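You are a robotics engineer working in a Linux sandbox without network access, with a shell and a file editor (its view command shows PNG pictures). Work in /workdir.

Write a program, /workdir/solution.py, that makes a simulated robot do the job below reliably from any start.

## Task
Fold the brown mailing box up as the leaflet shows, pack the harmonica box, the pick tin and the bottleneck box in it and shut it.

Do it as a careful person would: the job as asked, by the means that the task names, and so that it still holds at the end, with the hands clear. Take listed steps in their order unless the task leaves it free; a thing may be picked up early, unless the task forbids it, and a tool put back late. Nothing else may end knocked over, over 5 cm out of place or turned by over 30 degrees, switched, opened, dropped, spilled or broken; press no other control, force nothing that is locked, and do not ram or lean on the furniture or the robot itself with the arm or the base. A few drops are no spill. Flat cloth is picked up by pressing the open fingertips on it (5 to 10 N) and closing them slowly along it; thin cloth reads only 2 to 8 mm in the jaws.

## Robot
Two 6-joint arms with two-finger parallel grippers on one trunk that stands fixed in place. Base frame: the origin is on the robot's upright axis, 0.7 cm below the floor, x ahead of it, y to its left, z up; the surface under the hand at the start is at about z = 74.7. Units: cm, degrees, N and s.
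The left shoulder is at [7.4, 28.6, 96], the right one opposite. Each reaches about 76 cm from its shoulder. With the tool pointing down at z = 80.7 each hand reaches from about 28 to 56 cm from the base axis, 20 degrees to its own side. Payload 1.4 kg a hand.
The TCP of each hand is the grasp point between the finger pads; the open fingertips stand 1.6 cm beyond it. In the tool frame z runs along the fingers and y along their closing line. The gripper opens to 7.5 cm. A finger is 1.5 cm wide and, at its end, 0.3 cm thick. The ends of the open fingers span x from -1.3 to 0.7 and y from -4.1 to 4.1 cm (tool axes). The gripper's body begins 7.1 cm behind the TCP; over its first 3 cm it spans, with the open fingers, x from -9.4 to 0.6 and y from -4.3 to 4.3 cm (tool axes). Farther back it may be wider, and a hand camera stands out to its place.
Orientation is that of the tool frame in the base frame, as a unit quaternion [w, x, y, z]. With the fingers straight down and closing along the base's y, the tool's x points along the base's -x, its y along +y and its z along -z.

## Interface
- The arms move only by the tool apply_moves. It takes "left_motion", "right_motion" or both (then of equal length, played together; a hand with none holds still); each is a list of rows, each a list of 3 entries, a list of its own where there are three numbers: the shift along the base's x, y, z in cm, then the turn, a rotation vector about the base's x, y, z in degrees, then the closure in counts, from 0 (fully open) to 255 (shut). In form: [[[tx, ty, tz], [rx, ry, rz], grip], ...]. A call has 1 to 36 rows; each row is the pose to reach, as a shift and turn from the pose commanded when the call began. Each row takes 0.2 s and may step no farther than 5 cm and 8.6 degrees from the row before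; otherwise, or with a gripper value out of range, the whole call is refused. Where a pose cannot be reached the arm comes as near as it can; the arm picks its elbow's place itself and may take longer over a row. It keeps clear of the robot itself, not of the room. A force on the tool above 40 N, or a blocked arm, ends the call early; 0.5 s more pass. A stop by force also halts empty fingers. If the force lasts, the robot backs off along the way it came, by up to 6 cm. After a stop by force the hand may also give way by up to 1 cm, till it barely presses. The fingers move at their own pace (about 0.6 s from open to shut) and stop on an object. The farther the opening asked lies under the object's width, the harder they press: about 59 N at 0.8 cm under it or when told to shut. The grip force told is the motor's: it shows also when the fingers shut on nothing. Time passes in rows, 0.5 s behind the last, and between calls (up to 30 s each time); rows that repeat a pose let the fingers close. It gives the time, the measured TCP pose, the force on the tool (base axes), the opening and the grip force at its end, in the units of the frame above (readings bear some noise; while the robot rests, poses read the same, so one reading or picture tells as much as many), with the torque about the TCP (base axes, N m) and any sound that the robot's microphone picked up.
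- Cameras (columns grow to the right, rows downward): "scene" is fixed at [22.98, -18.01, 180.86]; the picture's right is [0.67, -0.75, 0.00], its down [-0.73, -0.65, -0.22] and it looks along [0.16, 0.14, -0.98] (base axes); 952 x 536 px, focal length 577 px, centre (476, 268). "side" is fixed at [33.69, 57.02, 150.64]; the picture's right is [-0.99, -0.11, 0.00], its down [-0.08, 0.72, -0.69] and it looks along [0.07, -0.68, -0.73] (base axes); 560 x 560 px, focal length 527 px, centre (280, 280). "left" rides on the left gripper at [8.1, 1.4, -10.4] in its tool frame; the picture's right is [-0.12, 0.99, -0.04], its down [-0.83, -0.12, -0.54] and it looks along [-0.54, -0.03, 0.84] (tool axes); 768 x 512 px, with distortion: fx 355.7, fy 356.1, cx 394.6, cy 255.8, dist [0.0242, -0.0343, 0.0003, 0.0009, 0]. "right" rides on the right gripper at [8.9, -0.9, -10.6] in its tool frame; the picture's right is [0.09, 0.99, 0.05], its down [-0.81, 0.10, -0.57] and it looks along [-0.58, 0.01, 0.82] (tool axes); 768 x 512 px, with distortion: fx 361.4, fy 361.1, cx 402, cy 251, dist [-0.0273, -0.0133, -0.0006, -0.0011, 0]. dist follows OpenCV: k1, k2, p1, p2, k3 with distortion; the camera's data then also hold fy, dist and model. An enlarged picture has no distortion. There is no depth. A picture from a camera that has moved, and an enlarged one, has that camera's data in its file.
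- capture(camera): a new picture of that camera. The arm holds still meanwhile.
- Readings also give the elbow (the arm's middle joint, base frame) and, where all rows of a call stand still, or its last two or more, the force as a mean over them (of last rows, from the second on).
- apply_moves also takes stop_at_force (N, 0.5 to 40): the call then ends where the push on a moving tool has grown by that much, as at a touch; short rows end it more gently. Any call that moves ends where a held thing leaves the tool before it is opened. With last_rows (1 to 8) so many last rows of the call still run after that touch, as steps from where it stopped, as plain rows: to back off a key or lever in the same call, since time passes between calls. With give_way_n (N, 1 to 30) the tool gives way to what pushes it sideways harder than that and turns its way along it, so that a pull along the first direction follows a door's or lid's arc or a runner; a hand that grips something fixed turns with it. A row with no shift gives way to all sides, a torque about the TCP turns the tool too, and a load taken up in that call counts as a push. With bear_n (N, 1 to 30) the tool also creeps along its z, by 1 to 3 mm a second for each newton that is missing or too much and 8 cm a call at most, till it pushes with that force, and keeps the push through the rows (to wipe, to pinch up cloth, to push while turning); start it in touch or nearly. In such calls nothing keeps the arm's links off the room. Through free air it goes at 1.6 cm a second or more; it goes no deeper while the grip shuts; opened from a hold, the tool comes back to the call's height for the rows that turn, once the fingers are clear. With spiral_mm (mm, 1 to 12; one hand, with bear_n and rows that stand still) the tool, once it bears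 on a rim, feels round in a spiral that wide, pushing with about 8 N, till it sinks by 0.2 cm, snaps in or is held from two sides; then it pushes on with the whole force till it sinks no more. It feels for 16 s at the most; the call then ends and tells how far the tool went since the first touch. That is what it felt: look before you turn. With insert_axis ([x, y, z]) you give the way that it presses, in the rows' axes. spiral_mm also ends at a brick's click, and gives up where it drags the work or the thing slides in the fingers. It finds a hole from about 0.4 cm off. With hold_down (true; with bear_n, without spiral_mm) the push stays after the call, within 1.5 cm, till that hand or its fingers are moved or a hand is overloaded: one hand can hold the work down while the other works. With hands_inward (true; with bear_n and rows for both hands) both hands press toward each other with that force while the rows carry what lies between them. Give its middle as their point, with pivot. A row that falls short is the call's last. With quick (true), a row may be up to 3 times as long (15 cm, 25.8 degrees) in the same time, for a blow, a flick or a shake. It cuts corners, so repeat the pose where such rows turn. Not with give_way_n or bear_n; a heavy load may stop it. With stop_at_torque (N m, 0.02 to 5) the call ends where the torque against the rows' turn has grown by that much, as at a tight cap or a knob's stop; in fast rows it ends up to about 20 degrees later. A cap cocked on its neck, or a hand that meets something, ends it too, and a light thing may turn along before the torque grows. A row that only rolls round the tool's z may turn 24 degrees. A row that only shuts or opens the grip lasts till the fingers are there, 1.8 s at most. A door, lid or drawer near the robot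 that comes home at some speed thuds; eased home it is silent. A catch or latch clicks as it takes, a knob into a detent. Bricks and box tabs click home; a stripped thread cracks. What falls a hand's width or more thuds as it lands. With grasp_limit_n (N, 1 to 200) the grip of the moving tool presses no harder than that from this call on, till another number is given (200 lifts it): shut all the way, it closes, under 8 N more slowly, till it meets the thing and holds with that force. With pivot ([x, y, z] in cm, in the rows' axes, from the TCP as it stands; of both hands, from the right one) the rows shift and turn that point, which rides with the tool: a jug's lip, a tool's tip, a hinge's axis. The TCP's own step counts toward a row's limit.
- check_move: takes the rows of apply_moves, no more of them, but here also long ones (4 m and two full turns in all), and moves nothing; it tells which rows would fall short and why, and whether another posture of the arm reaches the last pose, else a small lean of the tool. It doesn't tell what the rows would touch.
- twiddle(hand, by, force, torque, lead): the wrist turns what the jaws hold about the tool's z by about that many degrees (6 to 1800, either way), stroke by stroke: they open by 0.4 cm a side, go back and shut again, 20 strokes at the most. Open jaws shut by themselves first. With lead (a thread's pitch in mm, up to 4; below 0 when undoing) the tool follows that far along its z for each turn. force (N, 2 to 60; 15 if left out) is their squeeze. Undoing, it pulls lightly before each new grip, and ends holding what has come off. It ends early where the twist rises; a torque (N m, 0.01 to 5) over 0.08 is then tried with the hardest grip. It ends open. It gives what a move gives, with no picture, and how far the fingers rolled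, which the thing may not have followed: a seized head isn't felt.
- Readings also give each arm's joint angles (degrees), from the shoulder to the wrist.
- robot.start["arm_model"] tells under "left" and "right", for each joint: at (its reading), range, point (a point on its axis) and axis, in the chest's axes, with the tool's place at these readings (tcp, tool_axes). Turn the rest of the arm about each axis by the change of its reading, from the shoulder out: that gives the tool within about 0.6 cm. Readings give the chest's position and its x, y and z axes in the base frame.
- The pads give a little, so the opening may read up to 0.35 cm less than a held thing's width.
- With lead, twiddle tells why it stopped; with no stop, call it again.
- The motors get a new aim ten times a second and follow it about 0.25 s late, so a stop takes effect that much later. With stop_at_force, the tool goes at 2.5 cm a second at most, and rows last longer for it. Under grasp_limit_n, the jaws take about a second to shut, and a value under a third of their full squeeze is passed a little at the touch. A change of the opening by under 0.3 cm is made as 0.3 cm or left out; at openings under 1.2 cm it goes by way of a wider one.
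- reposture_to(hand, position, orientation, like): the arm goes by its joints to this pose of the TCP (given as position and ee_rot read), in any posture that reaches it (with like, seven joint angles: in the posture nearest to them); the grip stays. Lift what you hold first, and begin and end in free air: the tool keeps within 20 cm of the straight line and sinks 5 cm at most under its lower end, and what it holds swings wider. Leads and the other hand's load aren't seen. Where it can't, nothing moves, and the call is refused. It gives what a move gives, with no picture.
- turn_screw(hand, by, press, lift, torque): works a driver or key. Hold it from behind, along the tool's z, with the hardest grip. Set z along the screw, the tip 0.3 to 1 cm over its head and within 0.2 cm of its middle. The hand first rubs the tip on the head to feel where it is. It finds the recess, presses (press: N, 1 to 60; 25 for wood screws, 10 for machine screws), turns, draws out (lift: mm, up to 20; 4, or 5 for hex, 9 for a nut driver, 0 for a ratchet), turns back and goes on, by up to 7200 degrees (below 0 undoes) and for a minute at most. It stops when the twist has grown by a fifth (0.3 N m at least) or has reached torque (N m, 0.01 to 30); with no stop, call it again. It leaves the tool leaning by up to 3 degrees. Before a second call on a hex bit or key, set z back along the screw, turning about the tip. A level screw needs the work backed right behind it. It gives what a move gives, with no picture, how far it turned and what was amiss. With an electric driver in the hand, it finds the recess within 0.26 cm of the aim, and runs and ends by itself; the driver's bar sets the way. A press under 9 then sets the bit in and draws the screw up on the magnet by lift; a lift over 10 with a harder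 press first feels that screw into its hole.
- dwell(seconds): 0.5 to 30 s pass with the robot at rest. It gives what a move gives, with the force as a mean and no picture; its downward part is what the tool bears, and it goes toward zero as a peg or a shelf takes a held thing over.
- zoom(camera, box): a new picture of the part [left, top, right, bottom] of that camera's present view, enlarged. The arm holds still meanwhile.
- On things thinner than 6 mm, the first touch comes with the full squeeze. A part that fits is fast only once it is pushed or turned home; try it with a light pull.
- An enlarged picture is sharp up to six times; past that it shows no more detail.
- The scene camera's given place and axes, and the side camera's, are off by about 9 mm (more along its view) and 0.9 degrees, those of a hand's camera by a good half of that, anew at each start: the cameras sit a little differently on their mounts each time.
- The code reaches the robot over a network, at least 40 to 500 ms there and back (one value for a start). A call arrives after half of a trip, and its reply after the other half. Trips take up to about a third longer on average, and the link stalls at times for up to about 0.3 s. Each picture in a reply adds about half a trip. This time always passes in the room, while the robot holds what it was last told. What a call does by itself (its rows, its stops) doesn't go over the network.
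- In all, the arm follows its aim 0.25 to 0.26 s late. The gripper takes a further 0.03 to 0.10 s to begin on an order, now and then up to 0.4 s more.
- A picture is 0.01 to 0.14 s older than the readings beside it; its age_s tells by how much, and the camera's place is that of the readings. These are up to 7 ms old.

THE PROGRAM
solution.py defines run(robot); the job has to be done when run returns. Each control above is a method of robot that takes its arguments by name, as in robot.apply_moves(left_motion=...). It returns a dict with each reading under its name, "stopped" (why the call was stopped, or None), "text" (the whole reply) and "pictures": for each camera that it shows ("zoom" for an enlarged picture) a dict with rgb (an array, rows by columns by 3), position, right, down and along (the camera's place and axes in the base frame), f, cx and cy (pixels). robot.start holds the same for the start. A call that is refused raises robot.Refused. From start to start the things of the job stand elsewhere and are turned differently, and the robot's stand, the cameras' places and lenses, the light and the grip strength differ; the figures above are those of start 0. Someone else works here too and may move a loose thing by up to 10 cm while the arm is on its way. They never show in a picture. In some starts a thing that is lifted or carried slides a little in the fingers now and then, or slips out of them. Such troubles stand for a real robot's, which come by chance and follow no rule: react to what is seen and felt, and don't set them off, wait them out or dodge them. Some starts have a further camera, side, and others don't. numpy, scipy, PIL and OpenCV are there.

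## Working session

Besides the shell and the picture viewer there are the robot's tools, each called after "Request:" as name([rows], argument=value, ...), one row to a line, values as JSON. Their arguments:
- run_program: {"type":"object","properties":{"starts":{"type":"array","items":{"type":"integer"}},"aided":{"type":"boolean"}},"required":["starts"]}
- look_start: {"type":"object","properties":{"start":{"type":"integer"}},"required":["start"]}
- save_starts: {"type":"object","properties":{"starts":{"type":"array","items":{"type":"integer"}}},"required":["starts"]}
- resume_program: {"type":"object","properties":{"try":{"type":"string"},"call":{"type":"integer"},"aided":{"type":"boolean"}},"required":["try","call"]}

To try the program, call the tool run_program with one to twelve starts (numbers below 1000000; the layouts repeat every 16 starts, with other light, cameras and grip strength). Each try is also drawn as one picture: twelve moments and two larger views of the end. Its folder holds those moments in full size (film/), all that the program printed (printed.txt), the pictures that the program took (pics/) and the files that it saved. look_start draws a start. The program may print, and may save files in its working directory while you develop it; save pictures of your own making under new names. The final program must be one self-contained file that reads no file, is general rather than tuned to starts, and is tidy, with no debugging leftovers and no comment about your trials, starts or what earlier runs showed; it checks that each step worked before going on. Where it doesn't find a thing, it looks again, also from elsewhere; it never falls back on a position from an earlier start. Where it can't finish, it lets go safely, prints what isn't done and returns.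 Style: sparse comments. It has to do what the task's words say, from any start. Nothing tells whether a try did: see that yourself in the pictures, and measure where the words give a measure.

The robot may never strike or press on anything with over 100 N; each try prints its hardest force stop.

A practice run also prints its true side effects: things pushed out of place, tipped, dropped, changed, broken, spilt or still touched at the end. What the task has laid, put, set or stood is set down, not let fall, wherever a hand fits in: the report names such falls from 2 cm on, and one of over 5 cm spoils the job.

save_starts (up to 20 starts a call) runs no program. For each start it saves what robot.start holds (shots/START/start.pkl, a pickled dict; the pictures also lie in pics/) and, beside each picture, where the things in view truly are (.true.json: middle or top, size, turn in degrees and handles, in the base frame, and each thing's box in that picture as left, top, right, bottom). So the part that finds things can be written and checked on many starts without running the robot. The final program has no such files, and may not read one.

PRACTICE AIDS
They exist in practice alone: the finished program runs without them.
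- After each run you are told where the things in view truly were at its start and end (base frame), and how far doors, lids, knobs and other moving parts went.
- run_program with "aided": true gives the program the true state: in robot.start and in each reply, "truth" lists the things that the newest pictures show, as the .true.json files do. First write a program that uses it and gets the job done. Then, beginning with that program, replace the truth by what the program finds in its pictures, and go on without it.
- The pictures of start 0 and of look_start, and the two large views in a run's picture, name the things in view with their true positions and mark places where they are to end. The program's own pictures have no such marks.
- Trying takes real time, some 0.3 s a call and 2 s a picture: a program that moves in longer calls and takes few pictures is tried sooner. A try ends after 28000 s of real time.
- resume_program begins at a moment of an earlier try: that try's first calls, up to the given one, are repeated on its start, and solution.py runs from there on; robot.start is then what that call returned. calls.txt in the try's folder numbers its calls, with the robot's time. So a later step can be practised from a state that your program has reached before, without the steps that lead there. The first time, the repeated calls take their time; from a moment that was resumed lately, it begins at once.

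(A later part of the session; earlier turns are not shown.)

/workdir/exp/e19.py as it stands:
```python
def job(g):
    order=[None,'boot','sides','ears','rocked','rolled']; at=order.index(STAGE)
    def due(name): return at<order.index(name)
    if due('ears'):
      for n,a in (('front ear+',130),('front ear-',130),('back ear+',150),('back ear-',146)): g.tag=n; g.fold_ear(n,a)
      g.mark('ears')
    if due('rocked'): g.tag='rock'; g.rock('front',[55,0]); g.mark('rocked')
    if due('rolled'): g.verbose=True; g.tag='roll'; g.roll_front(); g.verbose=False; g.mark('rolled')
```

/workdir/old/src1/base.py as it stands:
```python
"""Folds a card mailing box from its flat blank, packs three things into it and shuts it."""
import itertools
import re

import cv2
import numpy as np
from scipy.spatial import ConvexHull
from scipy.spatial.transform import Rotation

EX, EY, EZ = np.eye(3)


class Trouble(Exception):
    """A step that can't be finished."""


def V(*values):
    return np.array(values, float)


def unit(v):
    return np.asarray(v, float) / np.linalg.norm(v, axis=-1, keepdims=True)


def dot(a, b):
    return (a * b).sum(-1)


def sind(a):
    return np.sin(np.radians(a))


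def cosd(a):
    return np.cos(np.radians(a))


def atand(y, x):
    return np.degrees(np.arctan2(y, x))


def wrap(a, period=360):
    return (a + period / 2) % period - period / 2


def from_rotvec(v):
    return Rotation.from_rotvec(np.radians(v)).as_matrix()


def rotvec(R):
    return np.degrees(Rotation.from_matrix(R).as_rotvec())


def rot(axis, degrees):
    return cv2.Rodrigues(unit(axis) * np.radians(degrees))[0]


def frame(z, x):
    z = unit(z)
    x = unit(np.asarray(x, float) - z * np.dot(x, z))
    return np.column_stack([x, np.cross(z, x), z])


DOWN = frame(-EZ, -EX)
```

```bash
cd /workdir && ./lg | tail -24
```

```text
   [247] left 0.43
[249] roll :   | L[-0.2 -19.6 2.9] F[-0 -3 0] w0.0
[250] roll :  S-=77 S+=78 FE-=89 FE+=89 F=87 T=6 I=5 | L[-0.1 -9.2 9.5] F[2 -3 -0] w0.0
[251] roll :  FE-=104 FE+=104 F=93 T=11 I=9 | L[-0.0 -8.1 9.3] F[3 -6 0] w1.4
[252] roll :  FE-=106 FE+=107 F=94 T=17 I=13 | L[-0.0 -8.1 9.0] F[1 -3 2] w2.8
[253] roll :  FE-=107 FE+=109 T=28 I=14 | L[0.1 -8.0 8.4] F[1 -3 2] w4.0
[254] roll :  FE-=106 FE+=108 T=41 | L[0.0 -7.8 7.8] F[1 -3 4] w5.1
[255] roll :  S-=78 S+=78 FE-=108 T=50 I=15 | L[0.0 -7.8 7.3] F[-0 1 6] w5.7
[256] roll :  S-=79 S+=79 FE-=110 FE+=109 T=53 | L[-0.1 -8.1 6.9] F[-1 2 5] w5.7
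[257] roll :  S-=80 S+=80 FE-=107 FE+=107 F=92 T=56 I=12 | L[-0.2 -9.2 6.5] F[-2 3 5] w5.7
[259] roll :  FE-=108 FE+=108 F=93 T=57 I=12 | L[-0.1 -8.9 6.6] F[4 -6 7] w6.0
[260] roll :  S-=82 S+=82 FE-=110 FE+=109 T=60 I=17 | L[-0.1 -8.8 6.2] F[2 -2 11] w6.0
[261] roll :  S-=84 S+=84 FE-=109 FE+=108 F=92 T=61 I=29 | L[-0.1 -8.1 5.6] F[2 -3 18] w4.6
[262] roll :  S-=86 S+=86 FE-=108 FE+=108 F=91 T=62 I=34 | L[-0.2 -8.0 5.2] F[3 -2 22] w3.8
[263] roll :  S-=87 S+=87 FE-=105 FE+=105 T=50 I=57 | L[-0.2 -7.8 4.8] F[4 -0 24] w2.9
[264] roll :  S-=88 S+=88 FE-=90 FE+=90 T=68 I=112 | L[-0.2 -8.6 4.0] F[8 -4 26] w0.8
[266] roll :  FE-=89 FE+=89 F=88 T=57 I=99 | L[-0.6 -8.3 2.1] F[1 0 4] w3.0
[267] roll :  S-=90 S+=90 FE-=88 FE+=88 F=52 T=40 I=82 | L[-0.1 -8.4 5.3] F[-1 1 22] w0.0
[268] roll :  S-=89 S+=89 FE-=87 FE+=87 I=81 | L[-0.2 -8.4 5.6] F[-5 3 0] w0.0
[269] roll :  S-=83 S+=83 FE-=82 FE+=82 T=37 I=67 | L[1.5 -8.9 9.1] F[-1 0 -3] w0.0
   [272] left 0.33 BAD
[272] roll R sup: box 38.2 6.9 179 (-0.1 -0.0 +0.0 +0) S-=83 S+=83(79) FE-=82(88) FE+=82(89) BE-=87 BE+=89 F=51(72) T=37(87) I=67(90) 
  ADOPT ['front', 'top', 'inner', 'front ear+', 'front ear-']
MARK rolled 273
```

```bash
cd /workdir && wc -l src/*.py exp/common.py exp/e18.py exp/e19.py && cat src/base.py src/model.py
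```

```text
  184 src/arm.py
   95 src/base.py
   62 src/belief.py
  128 src/devlib.py
  101 src/devrig.py
  322 src/job.py
  164 src/model.py
  185 src/plan.py
  160 src/rig.py
  147 src/view.py
   58 exp/common.py
   26 exp/e18.py
    8 exp/e19.py
 1640 total
"""Folds a card mailing box from its flat blank, packs three things into it and shuts it."""
import collections
import itertools
import re

import cv2
import numpy as np
from numpy.linalg import inv, norm
from scipy.spatial.distance import cdist
from scipy.spatial.transform import Rotation

EX, EY, EZ = np.eye(3)


class Trouble(Exception):
    """A step that can't be finished."""


def V(*values):
    return np.array(values, float)


def unit(v):
    return np.asarray(v, float) / np.linalg.norm(v, axis=-1, keepdims=True)


def dot(a, b):
    return (a * b).sum(-1)


def sind(a):
    return np.sin(np.radians(a))


def cosd(a):
    return np.cos(np.radians(a))


def heading(a):
    return V(cosd(a), sind(a))


def atand(y, x):
    return np.degrees(np.arctan2(y, x))


def wrap(a, period=360):
    return (a + period / 2) % period - period / 2


def from_rotvec(v):
    return Rotation.from_rotvec(np.radians(v)).as_matrix()


def rotvec(R):
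    return np.degrees(Rotation.from_matrix(R).as_rotvec())


def rot(axis, degrees):
    return cv2.Rodrigues(unit(axis) * np.radians(degrees))[0]


def frame(z, x):
    z = unit(z)
    x = unit(np.asarray(x, float) - z * np.dot(x, z))
    return np.column_stack([x, np.cross(z, x), z])


def pose(p=(0, 0, 0), R=np.eye(3)):
    T = np.zeros(np.shape(R)[:-2] + (4, 4))
    T[..., :3, :3], T[..., :3, 3], T[..., 3, 3] = R, p, 1
    return T


def split(T):
    return T[..., :3, 3], T[..., :3, :3]


def moved(T, points):
    return points @ np.swapaxes(T[..., :3, :3], -1, -2) + T[..., None, :3, 3]


def shifted(x=0.0, y=0.0, z=0.0):
    return pose((x, y, z))


def turned(axis, degrees):
    return pose(R=rot(axis, degrees))


def steps(first, last, step):
    return np.linspace(first, last, int(abs(last - first) / step + 1.99))


DOWN = frame(-EZ, -EX)


# ---------------------------------------------------------------- the blank
# Blank frame: origin under the middle of the floor, x across, y toward the lid, z up.

HALF_CARD = 0.15
STATE = ['x', 'y', 'z', 'yaw', 'tip']


class Panel:
    def __init__(self, name, parent, hinge, outward, outline):
        self.name, self.parent = name, parent
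        self.hinge = V(*hinge, HALF_CARD)
        self.axis = np.cross(V(*outward, 0), EZ)
        poly = np.array(outline, float)
        self.outline = poly if cv2.contourArea(np.float32(poly), True) > 0 else poly[::-1]
        out, along = (poly - hinge) @ outward, (poly - hinge) @ self.axis[:2]
        self.reach = out.max()
        self.crease = pose(self.hinge + self.axis * along[out > self.reach - 0.01].mean(), frame(-EZ, -self.axis))
        hull = cv2.convexHull(np.float32(poly))[:, 0].astype(float)
        along = np.roll(hull, -1, 0) - hull
        self.normals = along[:, ::-1] * [1, -1] / np.linalg.norm(along, axis=1)[:, None]
        self.offsets = (self.normals * hull).sum(1)

    def bent(self, angle):
        turn = rot(self.axis, angle)
        return pose(self.hinge - turn @ self.hinge, turn)


def mirrored(half):
    return half + [(-x, y) for x, y in half[::-1]]


def make_panels():
    panels = [
        Panel('floor', None, (0, 0), (1, 0), mirrored([(8.65, -9.15), (8.65, 9.15)])),
        Panel('front', 'floor', (0, -9.15), (0, -1), mirrored([(8.79, -9.15), (8.79, -14.27), (8.39, -14.27)])),
        Panel('top', 'front', (0, -14.27), (0, -1), mirrored([(8.39, -14.27), (8.39, -14.92)])),
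        Panel('inner', 'top', (0, -14.92), (0, -1),
              mirrored([(8.39, -14.92), (8.1, -19.8), (6.52, -19.8), (6.32, -20.1), (3.2, -20.1), (3.0, -19.8)])),
        Panel('back', 'floor', (0, 9.15), (0, 1), mirrored([(8.67, 9.15), (8.67, 14.27), (8.25, 14.27)])),
        Panel('lid', 'back', (0, 14.27), (0, 1), mirrored([(8.25, 14.27), (8.25, 31.56)])),
        Panel('flap', 'lid', (0, 31.56), (0, 1), mirrored([(7.72, 31.56), (6.5, 35.83)]))]
    for s, tag in ((1, '+'), (-1, '-')):
        def on_side(points):
            return [(s * x, y) for x, y in points]
        panels += [
            Panel('side' + tag, 'floor', (s * 8.65, 0), (s, 0),
                  on_side([(8.65, -8.85), (13.76, -8.85), (13.76, 8.85), (8.65, 8.85)])),
            Panel('front ear' + tag, 'side' + tag, (0, -8.85), (0, -1),
                  on_side([(8.98, -8.85), (13.6, -8.85), (13.6, -12.8), (12.6, -14.77), (8.98, -14.77)])),
            Panel('back ear' + tag, 'side' + tag, (0, 8.85), (0, 1),
                  on_side([(8.98, 8.85), (13.6, 8.85), (13.6, 12.65), (12.6, 14.65), (8.98, 14.65)])),
            Panel('wing' + tag, 'lid', (s * 8.25, 0), (s, 0),
                  on_side([(8.25, 14.89), (9.05, 15.05), (9.9, 15.63), (10.78, 16.62), (11.68, 17.95),
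                           (12.5, 19.57), (12.5, 29.2), (8.25, 30.94)]))]
    return {p.name: p for p in panels}


PANELS = make_panels()
NAMES = list(PANELS)
KEYS = STATE + NAMES[1:]


def lineage(name):
    return [] if name == 'floor' else [name] + lineage(PANELS[name].parent)


def make_edge_samples(spacing=0.6):
    """Points on the panels' borders: panel, place, outward direction, and the crease they lie on (0: a cut edge)."""
    rows = []
    slots = [np.array([(a, -8.71), (a, -8.22), (a + 3.66, -8.22), (a + 3.66, -8.71)]) for a in (-6.6, 2.94)]
    for i, panel in enumerate(PANELS.values()):
        joined = [p for p in PANELS.values() if p.parent and panel.name in (p.name, p.parent)]
        for poly in [panel.outline] + (slots if i == 0 else []):
            for a, b in zip(poly, np.roll(poly, -1, 0)):
                length = np.linalg.norm(b - a)
                if length < 0.6:
                    continue
                t = (b - a) / length
                crease = [NAMES.index(p.name) for p in joined
                          if max(abs(np.cross(p.axis, V(*e, 0) - p.hinge)[2]) for e in (a, b)) < 0.02]
                n = max(1, round(length / spacing))
                rows += [(i, *(a + (b - a) * (k + 0.5) / n), t[1], -t[0], max(crease + [0])) for k in range(n)]
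    rows = np.array(rows)
    flat = np.zeros((len(rows), 1))
    return (rows[:, 0].astype(int), np.hstack([rows[:, 1:3], flat + HALF_CARD]),
            np.hstack([rows[:, 3:5], flat]), rows[:, 5].astype(int))


EDGE_PANEL, EDGE_POINT, EDGE_OUT, EDGE_CREASE = make_edge_samples()
MOVED_BY = np.array([[h in lineage(n) for h in NAMES[1:]] for n in NAMES])


class Box(dict):
    """The blank's place on the table, how far it is tipped over its back crease, and the angle of each crease."""

    def __init__(self, *args, **values):
        super().__init__({k: 0.0 for k in KEYS})
        self.update(*args, **values)

    def but(self, changes):
        return Box({**self, **changes})

    @property
    def T(self):
        return pose((self['x'], self['y'], self['z']), rot(EZ, self['yaw']))

    def at(self, x, y, z):
        return (self.T @ V(x, y, z, 1))[:3]

    def frames(self, T=None):
        """Where each panel's part of the flat blank has gone."""
        out = {'floor': (self.T if T is None else T) @ PANELS['back'].bent(-self['tip'])}
        for name in NAMES[1:]:
            out[name] = out[PANELS[name].parent] @ PANELS[name].bent(self[name])
        return out

    def crease(self, name):
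        """In the blank's frame: x along the crease, y outward and z downward as seen from the panel it hangs on."""
        return self.frames(np.eye(4))[PANELS[name].parent] @ PANELS[name].crease

    def edges(self, eye):
        """The border samples that show from `eye`: index, place, direction, outward direction, face normal."""
        frames = self.frames()
        ts, Rs = split(np.array(list(frames.values()))[EDGE_PANEL])
        P = np.einsum('nij,nj->ni', Rs, EDGE_POINT) + ts
        out = np.einsum('nij,nj->ni', Rs, EDGE_OUT)
        facing = np.sign(((eye - P) * Rs[:, :, 2]).sum(1))
        face = Rs[:, :, 2] * facing[:, None]
        bend = np.array([0.0] + [self[n] for n in NAMES[1:]])[EDGE_CREASE] * facing
        P = P + HALF_CARD * (face - out * np.tan(np.radians(np.clip(bend, 0, 130)) / 2)[:, None])
        shows = (EDGE_CREASE == 0) | (np.abs(bend) > 35)
        for i, name in enumerate(NAMES):
            t, R = split(frames[name])
            a, b = (P - t) @ R - V(0, 0, HALF_CARD), (eye - t) @ R - V(0, 0, HALF_CARD)
            for level in (HALF_CARD - 0.02, 0.02 - HALF_CARD):
                u = (level - a[:, 2]) / (b[2] - a[:, 2] + 1e-9)
                hit = a[:, :2] + u[:, None] * (b - a)[:, :2]
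                inside = (hit @ PANELS[name].normals.T < PANELS[name].offsets + 0.05).all(1)
                shows &= ~(inside & (u * np.linalg.norm(b - a, axis=1) > 0.1) & (u < 1) & (EDGE_PANEL != i))
        k = np.flatnonzero(shows)
        return k, P[k], np.cross(Rs[k, :, 2], out[k]), out[k], face[k]

    def jacobian(self, k, P):
        J = np.zeros((len(P), 3, len(KEYS)))
        J[:, :, :3] = np.eye(3)
        J[:, :, 3] = np.radians(np.cross(EZ, P - self.at(0, 0, 0)))
        J[:, :, 4] = np.radians(np.cross(-self.T[:3, 0], P - self.at(*PANELS['back'].hinge)))
        frames = self.frames()
        for j, name in enumerate(NAMES[1:]):
            t, R = split(frames[name])
            m = MOVED_BY[EDGE_PANEL[k], j]
            J[m, :, len(STATE) + j] = np.radians(np.cross(R @ PANELS[name].axis, P[m] - t - R @ PANELS[name].hinge))
        return J

    def distances(self, P, T=None):
        """About how far points are from each panel."""
        out = {}
        for name, F in self.frames(T).items():
            p = (P - F[:3, 3]) @ F[:3, :3]
            beside = np.max([p[..., 0] * a + p[..., 1] * b - c for (a, b), c in zip(PANELS[name].normals, PANELS[name].offsets)], 0)
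            out[name] = np.hypot(np.maximum(beside, 0), p[..., 2] - HALF_CARD) - HALF_CARD
        return out
```

```bash
cd /workdir && cat src/job.py
```

```text
# ---------------------------------------------------------------- folding

WALL, LID = PANELS['front'].reach, PANELS['lid'].reach
PRESS = 26


def kept(angle):
    """The angle that a crease springs back to."""
    return 0.59 * angle


def flap_of(name, tilt, span=4):
    """A flap's length and panels, and the ways to set a hand across its crease."""
    panels = ['top', 'inner'] if name == 'top' else [name]
    span = 6 if 'side' in name else span
    return (sum(PANELS[n].reach for n in panels), panels,
            grips(steps(-span, span, 2), np.linspace(-tilt, tilt, 5), lambda x, t: abs(x) / 50 + abs(t) / tilt / 3))


def ear_grips(crease):
    up = np.sign(crease[2, 0])
    return grips([0.85 * up], up * np.arange(-135, -44, 15), lambda x, t: abs(abs(t) - 90) / 150)


def closing(angle):
    """The shut fingers behind the lid when it stands at this angle from the table."""
    back = min(angle - 10, 90)
    tilt, bite = np.interp(angle, [20, 100, 180], [-45, -35, -28]), np.interp(angle, [50, 105, 180], [2, 5.5, 4.2])
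    along = max(angle, 104 + tilt)
    out, up = WALL * heading(back) + LID * heading(angle) - bite * heading(along) + 0.1 * heading(angle - 90)
    return Stage(spot(out, up, tilt), 0, {'back': back, 'lid': angle - back})


WALL_GRIP = spot(-0.33, 3.4)
TUCK = [spot(2.6, 7.8, -30), spot(-0.2, 6.8, -30), spot(-2.3, 6.1, -30)]


class Work:
    """A hand set for a stroke."""

    def __init__(self, rig, stroke, arm, grip):
        self.rig, self.stroke, self.arm, self.grip = rig, stroke, arm, grip

    @property
    def base(self):
        return self.rig.box.T @ self.stroke.base

    def at(self, T):
        return self.base @ T @ self.grip

    @property
    def before(self):
        return self.at(self.stroke.stages[0].T) @ shifted(z=-self.stroke.back_off)

    @property
    def now(self):
        return inv(self.base) @ self.arm.pose @ inv(self.grip)

    def push(self, out, up, lever=(0, 0, 0)):
        R = self.base[:3, :3]
        return force(R @ V(0, out, -up), R @ lever)

    def arrive(self):
        self.rig.travel(self.arm, self.before, self.stroke.stages[0].opening)

    def move(self, path, **options):
        return self.rig.move(self.arm, [(None if w[0] is None else self.at(w[0]), *w[1:]) for w in path], **options)

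    def go(self, T=None, opening=None, push=None, **options):
        return self.move([(T, opening, push)], **options)

    def leave(self, opening):
        self.go(None, opening, NO_PUSH)
        self.rig.go(self.arm, self.arm.aim @ shifted(z=-self.stroke.back_off), step=2)


class Folder(Planner):
    def best(self, strokes, box):
        return max([(*self.choose(stroke, box), stroke) for stroke in strokes], key=lambda option: option[0])

    def begin(self, *strokes):
        """Brings a hand before the best of these strokes, and the other to the box if the stroke needs that."""
        score, arm, grip, hold, stroke = self.best(strokes, self.box)
        if arm is None:
            raise Trouble('no hand reaches')
        work = Work(self, stroke, arm, grip)
        work.arrive()
        if isinstance(stroke.helper, Stroke):
            work.helper = Work(self, stroke.helper, self.other(arm), hold)
            work.helper.arrive()
        elif stroke.helper:
            self.steady(self.other(arm), hold)
        else:
            self.park(self.other(arm))
        self.look(arm.name)
        self.home_in(arm, work.before)
        return work

    def review(self, arm, expected, slid=0.7, doubt=6):
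        """Looks what a stroke has done; it may also have left the creases as they were."""
        before = {name: self.box[name] for name in expected}
        self.belief.loosen(['x', 'y'], slid)
        self.belief.loosen(['yaw'], 3 * slid)
        for name, angle in expected.items():
            self.belief.expect(name, angle, max(doubt, abs(angle - before[name]) / 3))
        if self.box['tip'] > 5:
            self.belief.tie('tip', 'back')
        for camera in self.fixed:
            self.look(camera, [before, expected], self.box.at(0, 5, 2), 56)
        self.look(arm.name)

    def break_crease(self, name):
        """One fingertip pins the blank while the other catches the flap's edge, and the hand rolls over the first."""
        def rolled(angle, width):
            return spot(reach - width, 0.3, angle) @ shifted(y=width / 2 - angle / 120)
        reach, panels, ways = flap_of(name, 15)
        astride = Stage(spot(reach / 2 - 0.4, HALF_CARD, -3), reach + 2.2, press=PRESS)
        work = self.begin(Stroke(self.box.crease(name), [astride, Stage(rolled(32, 6), 6, {name: 38}, press=PRESS)],
                                 ways, panels, 1.6))
        work.move([(astride.T,), (None, None, work.push(0, -PRESS))], step=1)
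        work.go(shifted(y=0.2) @ astride.T, reach - 1, rest=1, grasp_limit_n=14)
        width = work.arm.opening
        here = shifted(*(work.now - rolled(0, width))[:2, 3])
        work.move([(here @ rolled(a, width), None, work.push(0, -PRESS, -lean(a)[:3, 1] * width / 2)) for a in steps(0, 34, 6)], rest=3)
        work.leave(FULL_OPENING)
        self.review(work.arm, {name: 12})

    def stand_up(self, name, angle):
        """Shuts the jaws on a slightly raised flap, which stands it up, and leans it on to `angle`."""
        reach, panels, ways = flap_of(name, 30)
        edge = reach * cosd(sum(self.box[n] for n in panels))
        down = spot(edge + 0.7, 0, -3) @ shifted(y=-3.5)
        work = self.begin(Stroke(self.box.crease(name), [Stage(down, 7, press=8), Stage(on_flap(angle, 2.5), 0.3, {name: angle})],
                                 ways, panels, 3.5))
        work.move([(down, None, work.push(0, -4)), (spot(edge / 2, 0, -3), edge, work.push(0, -7))], step=1, grasp_limit_n=55)
        path = [(spot(np.interp(w, [0, 3], [0.5, 2.8]), np.interp(w, [0, 3], [1.6, 0])), w * (w > 1.2)) for w in steps(edge, 0, 0.45)]
        work.move(path)
        work.go(spot(0, 2.0), 0, work.push(0, -2), rest=4)
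        radius = -work.now[2, 3]
        path = [(on_flap(a, radius),) for a in steps(90, angle, 7)]
        work.move(path, rest=3)
        work.move(path[::-1])
        edge = reach * cosd(kept(angle))
        work.go(spot(edge / 2, radius), edge + 2.5)
        work.leave(edge + 2.5)
        self.review(work.arm, {name: kept(angle)}, 1.5)

    def overbend(self, name, angle):
        """One fingertip pins the blank while the other shuts and draws a raised flap far past upright."""
        def bending(a):
            tilt = min((a - start) * 0.8, 34)
            width = (pin * cosd(tilt) + reach * cosd(a - tilt) + HALF_CARD if a < 90 + tilt
                     else (pin * sind(a) + HALF_CARD * (1 + cosd(a))) / sind(a - tilt))
            return Stage(spot(-pin, HALF_CARD, tilt) @ shifted(y=width / 2), width, {name: a}, press=24)

        def pressing(stage):
            return stage.T, stage.opening, work.push(-3, -stage.press, -stage.T[:3, 1] * stage.opening / 2)
        reach, panels, ways = flap_of(name, 20, 1.5 if name == 'top' else 4)
        start, end = sum(self.box[n] for n in panels), min(angle, 145)
        pin = min(7.2 - reach * cosd(start), reach + 0.9, 3.6 if name == 'top' else 6)
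        down = Stage(spot(reach * cosd(start) + 0.9, HALF_CARD) @ shifted(y=-3.75), FULL_OPENING)
        work = self.begin(Stroke(self.box.crease(name), [down] + [bending(a) for a in steps(start, end, 40)], ways, panels, 6))
        work.move([(shifted(z=-0.5) @ down.T,), (spot(3.75 - pin, 0.6),)], step=1.5)
        path = [pressing(bending(a)) for a in steps(start, end, 8)]
        work.move(path, step=1, rest=5, grasp_limit_n=30)
        if angle > end:
            width = bending(end).opening
            work.go(spot(-3.1 - width / 2, 0.7), None, work.push(0, -30 if 'side' in name else -12, EY * width / 2), turn=6, rest=8)
            work.move([(None, None, NO_PUSH), (spot(-3, 4),), (spot(-1, 4.5),), (spot(-1, 7),)], step=1.5)
        else:
            work.move(path[:len(path) // 4:-1], step=1)
            work.go(shifted(y=0.7) @ bending(start + 20).T, FULL_OPENING, NO_PUSH)
            work.leave(FULL_OPENING)
        self.review(work.arm, {name: kept(angle - 13 * (name == 'top'))})

    def take_wall(self, work):
        work.go(work.stroke.stages[0].T, step=1.5)
        work.go(on_flap(88, 1.8), 0, grasp_limit_n=55, rest=4)

    def wall_stage(self, name):
        edge = WALL * cosd(self.box[name])
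        return Stage(spot(edge / 2, 1.6), abs(edge) + 3)

    def carry(self, goal):
        """Takes the box by a side wall and slides it to the pose `goal`."""
        floor = inv(self.box.T) @ goal
        strokes = [Stroke(self.box.crease(side), [self.wall_stage(side), Stage(on_flap(88, 1.8), 4, {}, floor)],
                          grips(range(-6, 7, 3), range(-40, 41, 10), lambda x, t: abs(x) / 50 + abs(t) / 80), [side], 5)
                   for side in ('side+', 'side-') if self.box[side] > 38]
        work = self.begin(*strokes)
        self.take_wall(work)
        target = goal @ work.stroke.base @ on_flap(88, 2.0) @ work.grip
        self.go(work.arm, target, step=1.5, turn=3)
        for key, value in zip(STATE, (*goal[:3, 3], self.box['yaw'] + rotvec(floor[:3, :3])[2])):
            self.belief.x[KEYS.index(key)] = value
        work.leave(5)
        self.review(work.arm, {}, 1.5)

    def fold_ear(self, name, angle):
        start, side = self.box[name], PANELS[name].parent
        base = self.box.but({side: 88}).crease(name)
        around = Stage(shifted(z=3.6 * cosd(self.box[side])) @ on_flap(start, 4.3), 4)
        stages = [Stage(on_flap(a, 4.3), 0.3, {name: a, side: 88}) for a in np.linspace(start, angle, 6)]
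        work = self.begin(Stroke(base, [around] + stages, ear_grips(base), [name], 4, NAMES))
        work.go(around.T, step=1.5)
        work.go(None, 0, grasp_limit_n=20)
        work.move([(on_flap(a, 4.3),) for a in steps(start, angle, 7)], rest=5)
        self.hold()
        work.move([(on_flap(a, 4.3),) for a in steps(angle, kept(angle), 7)])
        work.leave(3)
        self.review(work.arm, {name: kept(angle)}, 0.3)

    def press_ear(self, name):
        """One finger leads the ear round while the other stays outside the wall, and the jaws press the two together."""
        def leading(a):
            inner = 3.8 * sind(a) - 0.5 * cosd(a)
            outer = min(inner, -1.6)
            return Stage(spot(3.8 * cosd(a), (inner + outer) / 2, -90), inner - outer, {name: max(a, start)})
        start, base = self.box[name], self.box.crease(name)
        first = start - 38
        shut = Stage(spot(-3.2, 0.2, -90), 0.7, {name: 170})
        work = self.begin(Stroke(base, [leading(a) for a in np.linspace(first, 135, 5)] + [shut],
                                 ear_grips(base), lineage(name), 4, NAMES))
        work.go(leading(first).T, step=1.5)
        work.move([leading(a)[:2] for a in steps(first, 135, 12)])
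        work.go(shut.T, 0, step=0.5, rest=7, grasp_limit_n=25)
        work.go(*leading(130)[:2])
        work.go(*leading(105)[:2])
        work.leave(None)
        self.review(work.arm, {name: kept(172)}, 0.3)

    def rock(self, name, tips):
        """Holds a side wall and tips the box over a crease to each of these angles; the table bends that crease."""
        def tipped(tip):
            return Stage(on_flap(88, 1.8), 0.3, {name: max(tip, box[name])}, PANELS[name].bent(box['tip'] - tip))
        box = self.box
        legs = list(zip([box['tip']] + tips, tips))
        toward = np.sign(PANELS[name].hinge[1]) * V(2.7, 5, 6.9)
        work = self.begin(*[Stroke(box.crease(side), [self.wall_stage(side)] + [tipped(tip) for leg in legs for tip in steps(*leg, 25)],
                                   grips(s * toward, range(-54, 55, 9), lambda x, t: -abs(x) / 30), [side], 5.5)
                            for s, side in ((1, 'side+'), (-1, 'side-'))])
        self.take_wall(work)
        base, held = work.stroke.base, on_flap(88, -work.now[2, 3])
        for leg in legs:
            work.move([(inv(base) @ tipped(tip).floor @ base @ held, None, force(-min(tip / 4, 5) * EZ)) for tip in steps(*leg, 5)], rest=2)
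            if leg[1] > leg[0]:
                self.hold()
        work.leave(4)
        self.belief.expect('tip', tips[-1], 0.01)
        bent = max(kept(max(tips)), box[name])
        self.review(work.arm, {name: bent, 'tip': bent} if tips[-1] else {name: bent}, 1.5)

    def roll_front(self):
        """The back of a finger lifts the front wall and tips the inner wall over the ears; the jaws press it home."""
        def lifting(front):
            tilt, bite = min(front / 2 - 55, 0), np.interp(front, [50, 90], [2.0, 1.5])
            out, up = 10.65 * heading(front) - bite * heading(max(front, 104 + tilt))
            return Stage(spot(out + 0.2, up, tilt), 0, {'front': front})

        def rolling(angle, front=84):
            out, up = WALL * heading(front) + V(-0.2, 0.2) + 4.2 * heading(angle)
            opening = np.interp(angle, [95, 150, 185, 205], [0, 1.8, 1.8, 0.6]) - 4.2 * min(cosd(angle), 0)
            T = spot(out, up, np.interp(angle, [90, 150], [-10, 0])) @ shifted(y=opening / 2)
            return Stage(T, opening, dict(front=front, top=(angle - front) / 2, inner=(angle - front) / 2))
        rise = [lifting(a) for a in steps(self.box['front'], 90, 12)]
        start = rise[0]._replace(T=shifted(y=1.4) @ rise[0].T)
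        shut = Stage(spot(-0.33, 0.8), 1, dict(front=90, top=90, inner=90))
        work = self.begin(Stroke(self.box.crease('front'), [start] + rise[1::2] + [rolling(a) for a in steps(100, 225, 25)] + [shut],
                                 grips((-1.5, 0, 1.5), range(-30, 31, 10), lambda x, t: abs(x) / 20 + abs(t) / 100),
                                 lineage('inner'), 4, ['floor']))
        work.go(start.T)
        work.move([(s.T, 0, work.push(*2 * heading(s.angles['front'] + 90))) for s in rise], step=1.2)
        for a,f in [(a,92) for a in steps(105, 160, 15)]+[(160,76),(160,60),(168,84)]+[(a,84) for a in steps(185, 238, 18)]:
            work.go(*rolling(a,f)[:2], work.push(*5 * heading(np.interp(a, [90, 160, 230], [200, 270, 290]))), step=0.8)
            if f==60: self.hold()
        work.go(shut.T, 0, work.push(-2, -2), rest=6, grasp_limit_n=55)
        if work.arm.opening < 0.5: raise Trouble('x')
        self.hold()
        work.go(None, 3, NO_PUSH)
        work.move([(spot(-0.4, 7.5),), (None, 0), (spot(-0.4, 5.4),), (None, None, work.push(0, -26))], step=1.5, rest=3)
        work.leave(0)
        self.review(work.arm, {n: 90 for n in ('front', 'top', 'inner', 'side+', 'side-', 'front ear+', 'front ear-')}, 0.5)

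    def lift_lid(self, angle):
        """One hand takes the front wall, and a finger of the other pushes the lid up to this angle from the table."""
        box, start = self.box, self.box['back'] + self.box['lid']
        pushes = [closing(start)._replace(T=shifted(y=1.5) @ closing(start).T)] + [closing(a) for a in steps(start + 15, min(angle, 125), 18)]
        holds = [Stage(WALL_GRIP, 3, stage.angles) for stage in pushes]
        if angle > 100:
            pushes += [closing(a) for a in (128, 158, 168)]
            holds += [Stage(T, 0, stage.angles) for T, stage in zip((WALL_GRIP @ lean(-30), *TUCK[::2]), pushes[-3:])]
        helper = Stroke(box.crease('front'), holds, grips((-4, -2, 0, 2, 4), range(-40, 41, 10), lambda x, t: abs(x) / 50 + abs(t) / 100),
                        lineage('inner') + ['front ear+', 'front ear-', 'flap', 'lid'])
        work = self.begin(Stroke(box.crease('back'), pushes, grips((-3, 0, 3), range(-40, 41, 10), lambda x, t: abs(x) / 30 + abs(t) / 100),
                                 ['lid', 'flap'], 1, helper))
        work.helper.move([(WALL_GRIP,), (None, 0, HOLD / 4)], step=1.5, rest=3, grasp_limit_n=30)
        work.move([(pushes[0].T,)] + [(closing(a).T,) for a in steps(start, angle, 5)], step=2)
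        self.home_in(work.arm, work.at(closing(angle).T))
        return work

    def raise_back(self):
        work = self.lift_lid(100)
        work.move([(closing(a).T,) for a in [103] * 6 + [*steps(100, 38, 5)]], step=2)
        work.helper.leave(3)
        self.review(work.helper.arm, {'back': kept(90), 'lid': 2})

    def shut(self):
        """The wings go in by themselves; the flap, whose spring holds the lid, is tucked in by the second hand."""
        work = self.lift_lid(130)
        helper = work.helper
        helper.move([(None, 3.5, NO_PUSH), (WALL_GRIP @ lean(-30),), (spot(0.5, 6.8, -30),), (TUCK[0], 0)], step=1.5)
        work.move([(closing(a).T,) for a in steps(130, 160, 5)])
        self.home_in(work.arm, work.at(closing(160).T))
        helper.move([(T,) for T in TUCK], step=0.7)
        work.move([(closing(a).T,) for a in steps(160, 172, 3)])
        helper.go(spot(3, 8, -30))
        work.move([(closing(a).T,) for a in steps(172, 180, 3)] + [(None, None, work.push(0, -10))], rest=6)
        work.go(None, None, NO_PUSH)
        work.go(shifted(z=-5) @ closing(180).T, step=1)
        self.review(work.arm, {'back': 90, 'lid': 90, 'flap': 88}, 1.5)
```

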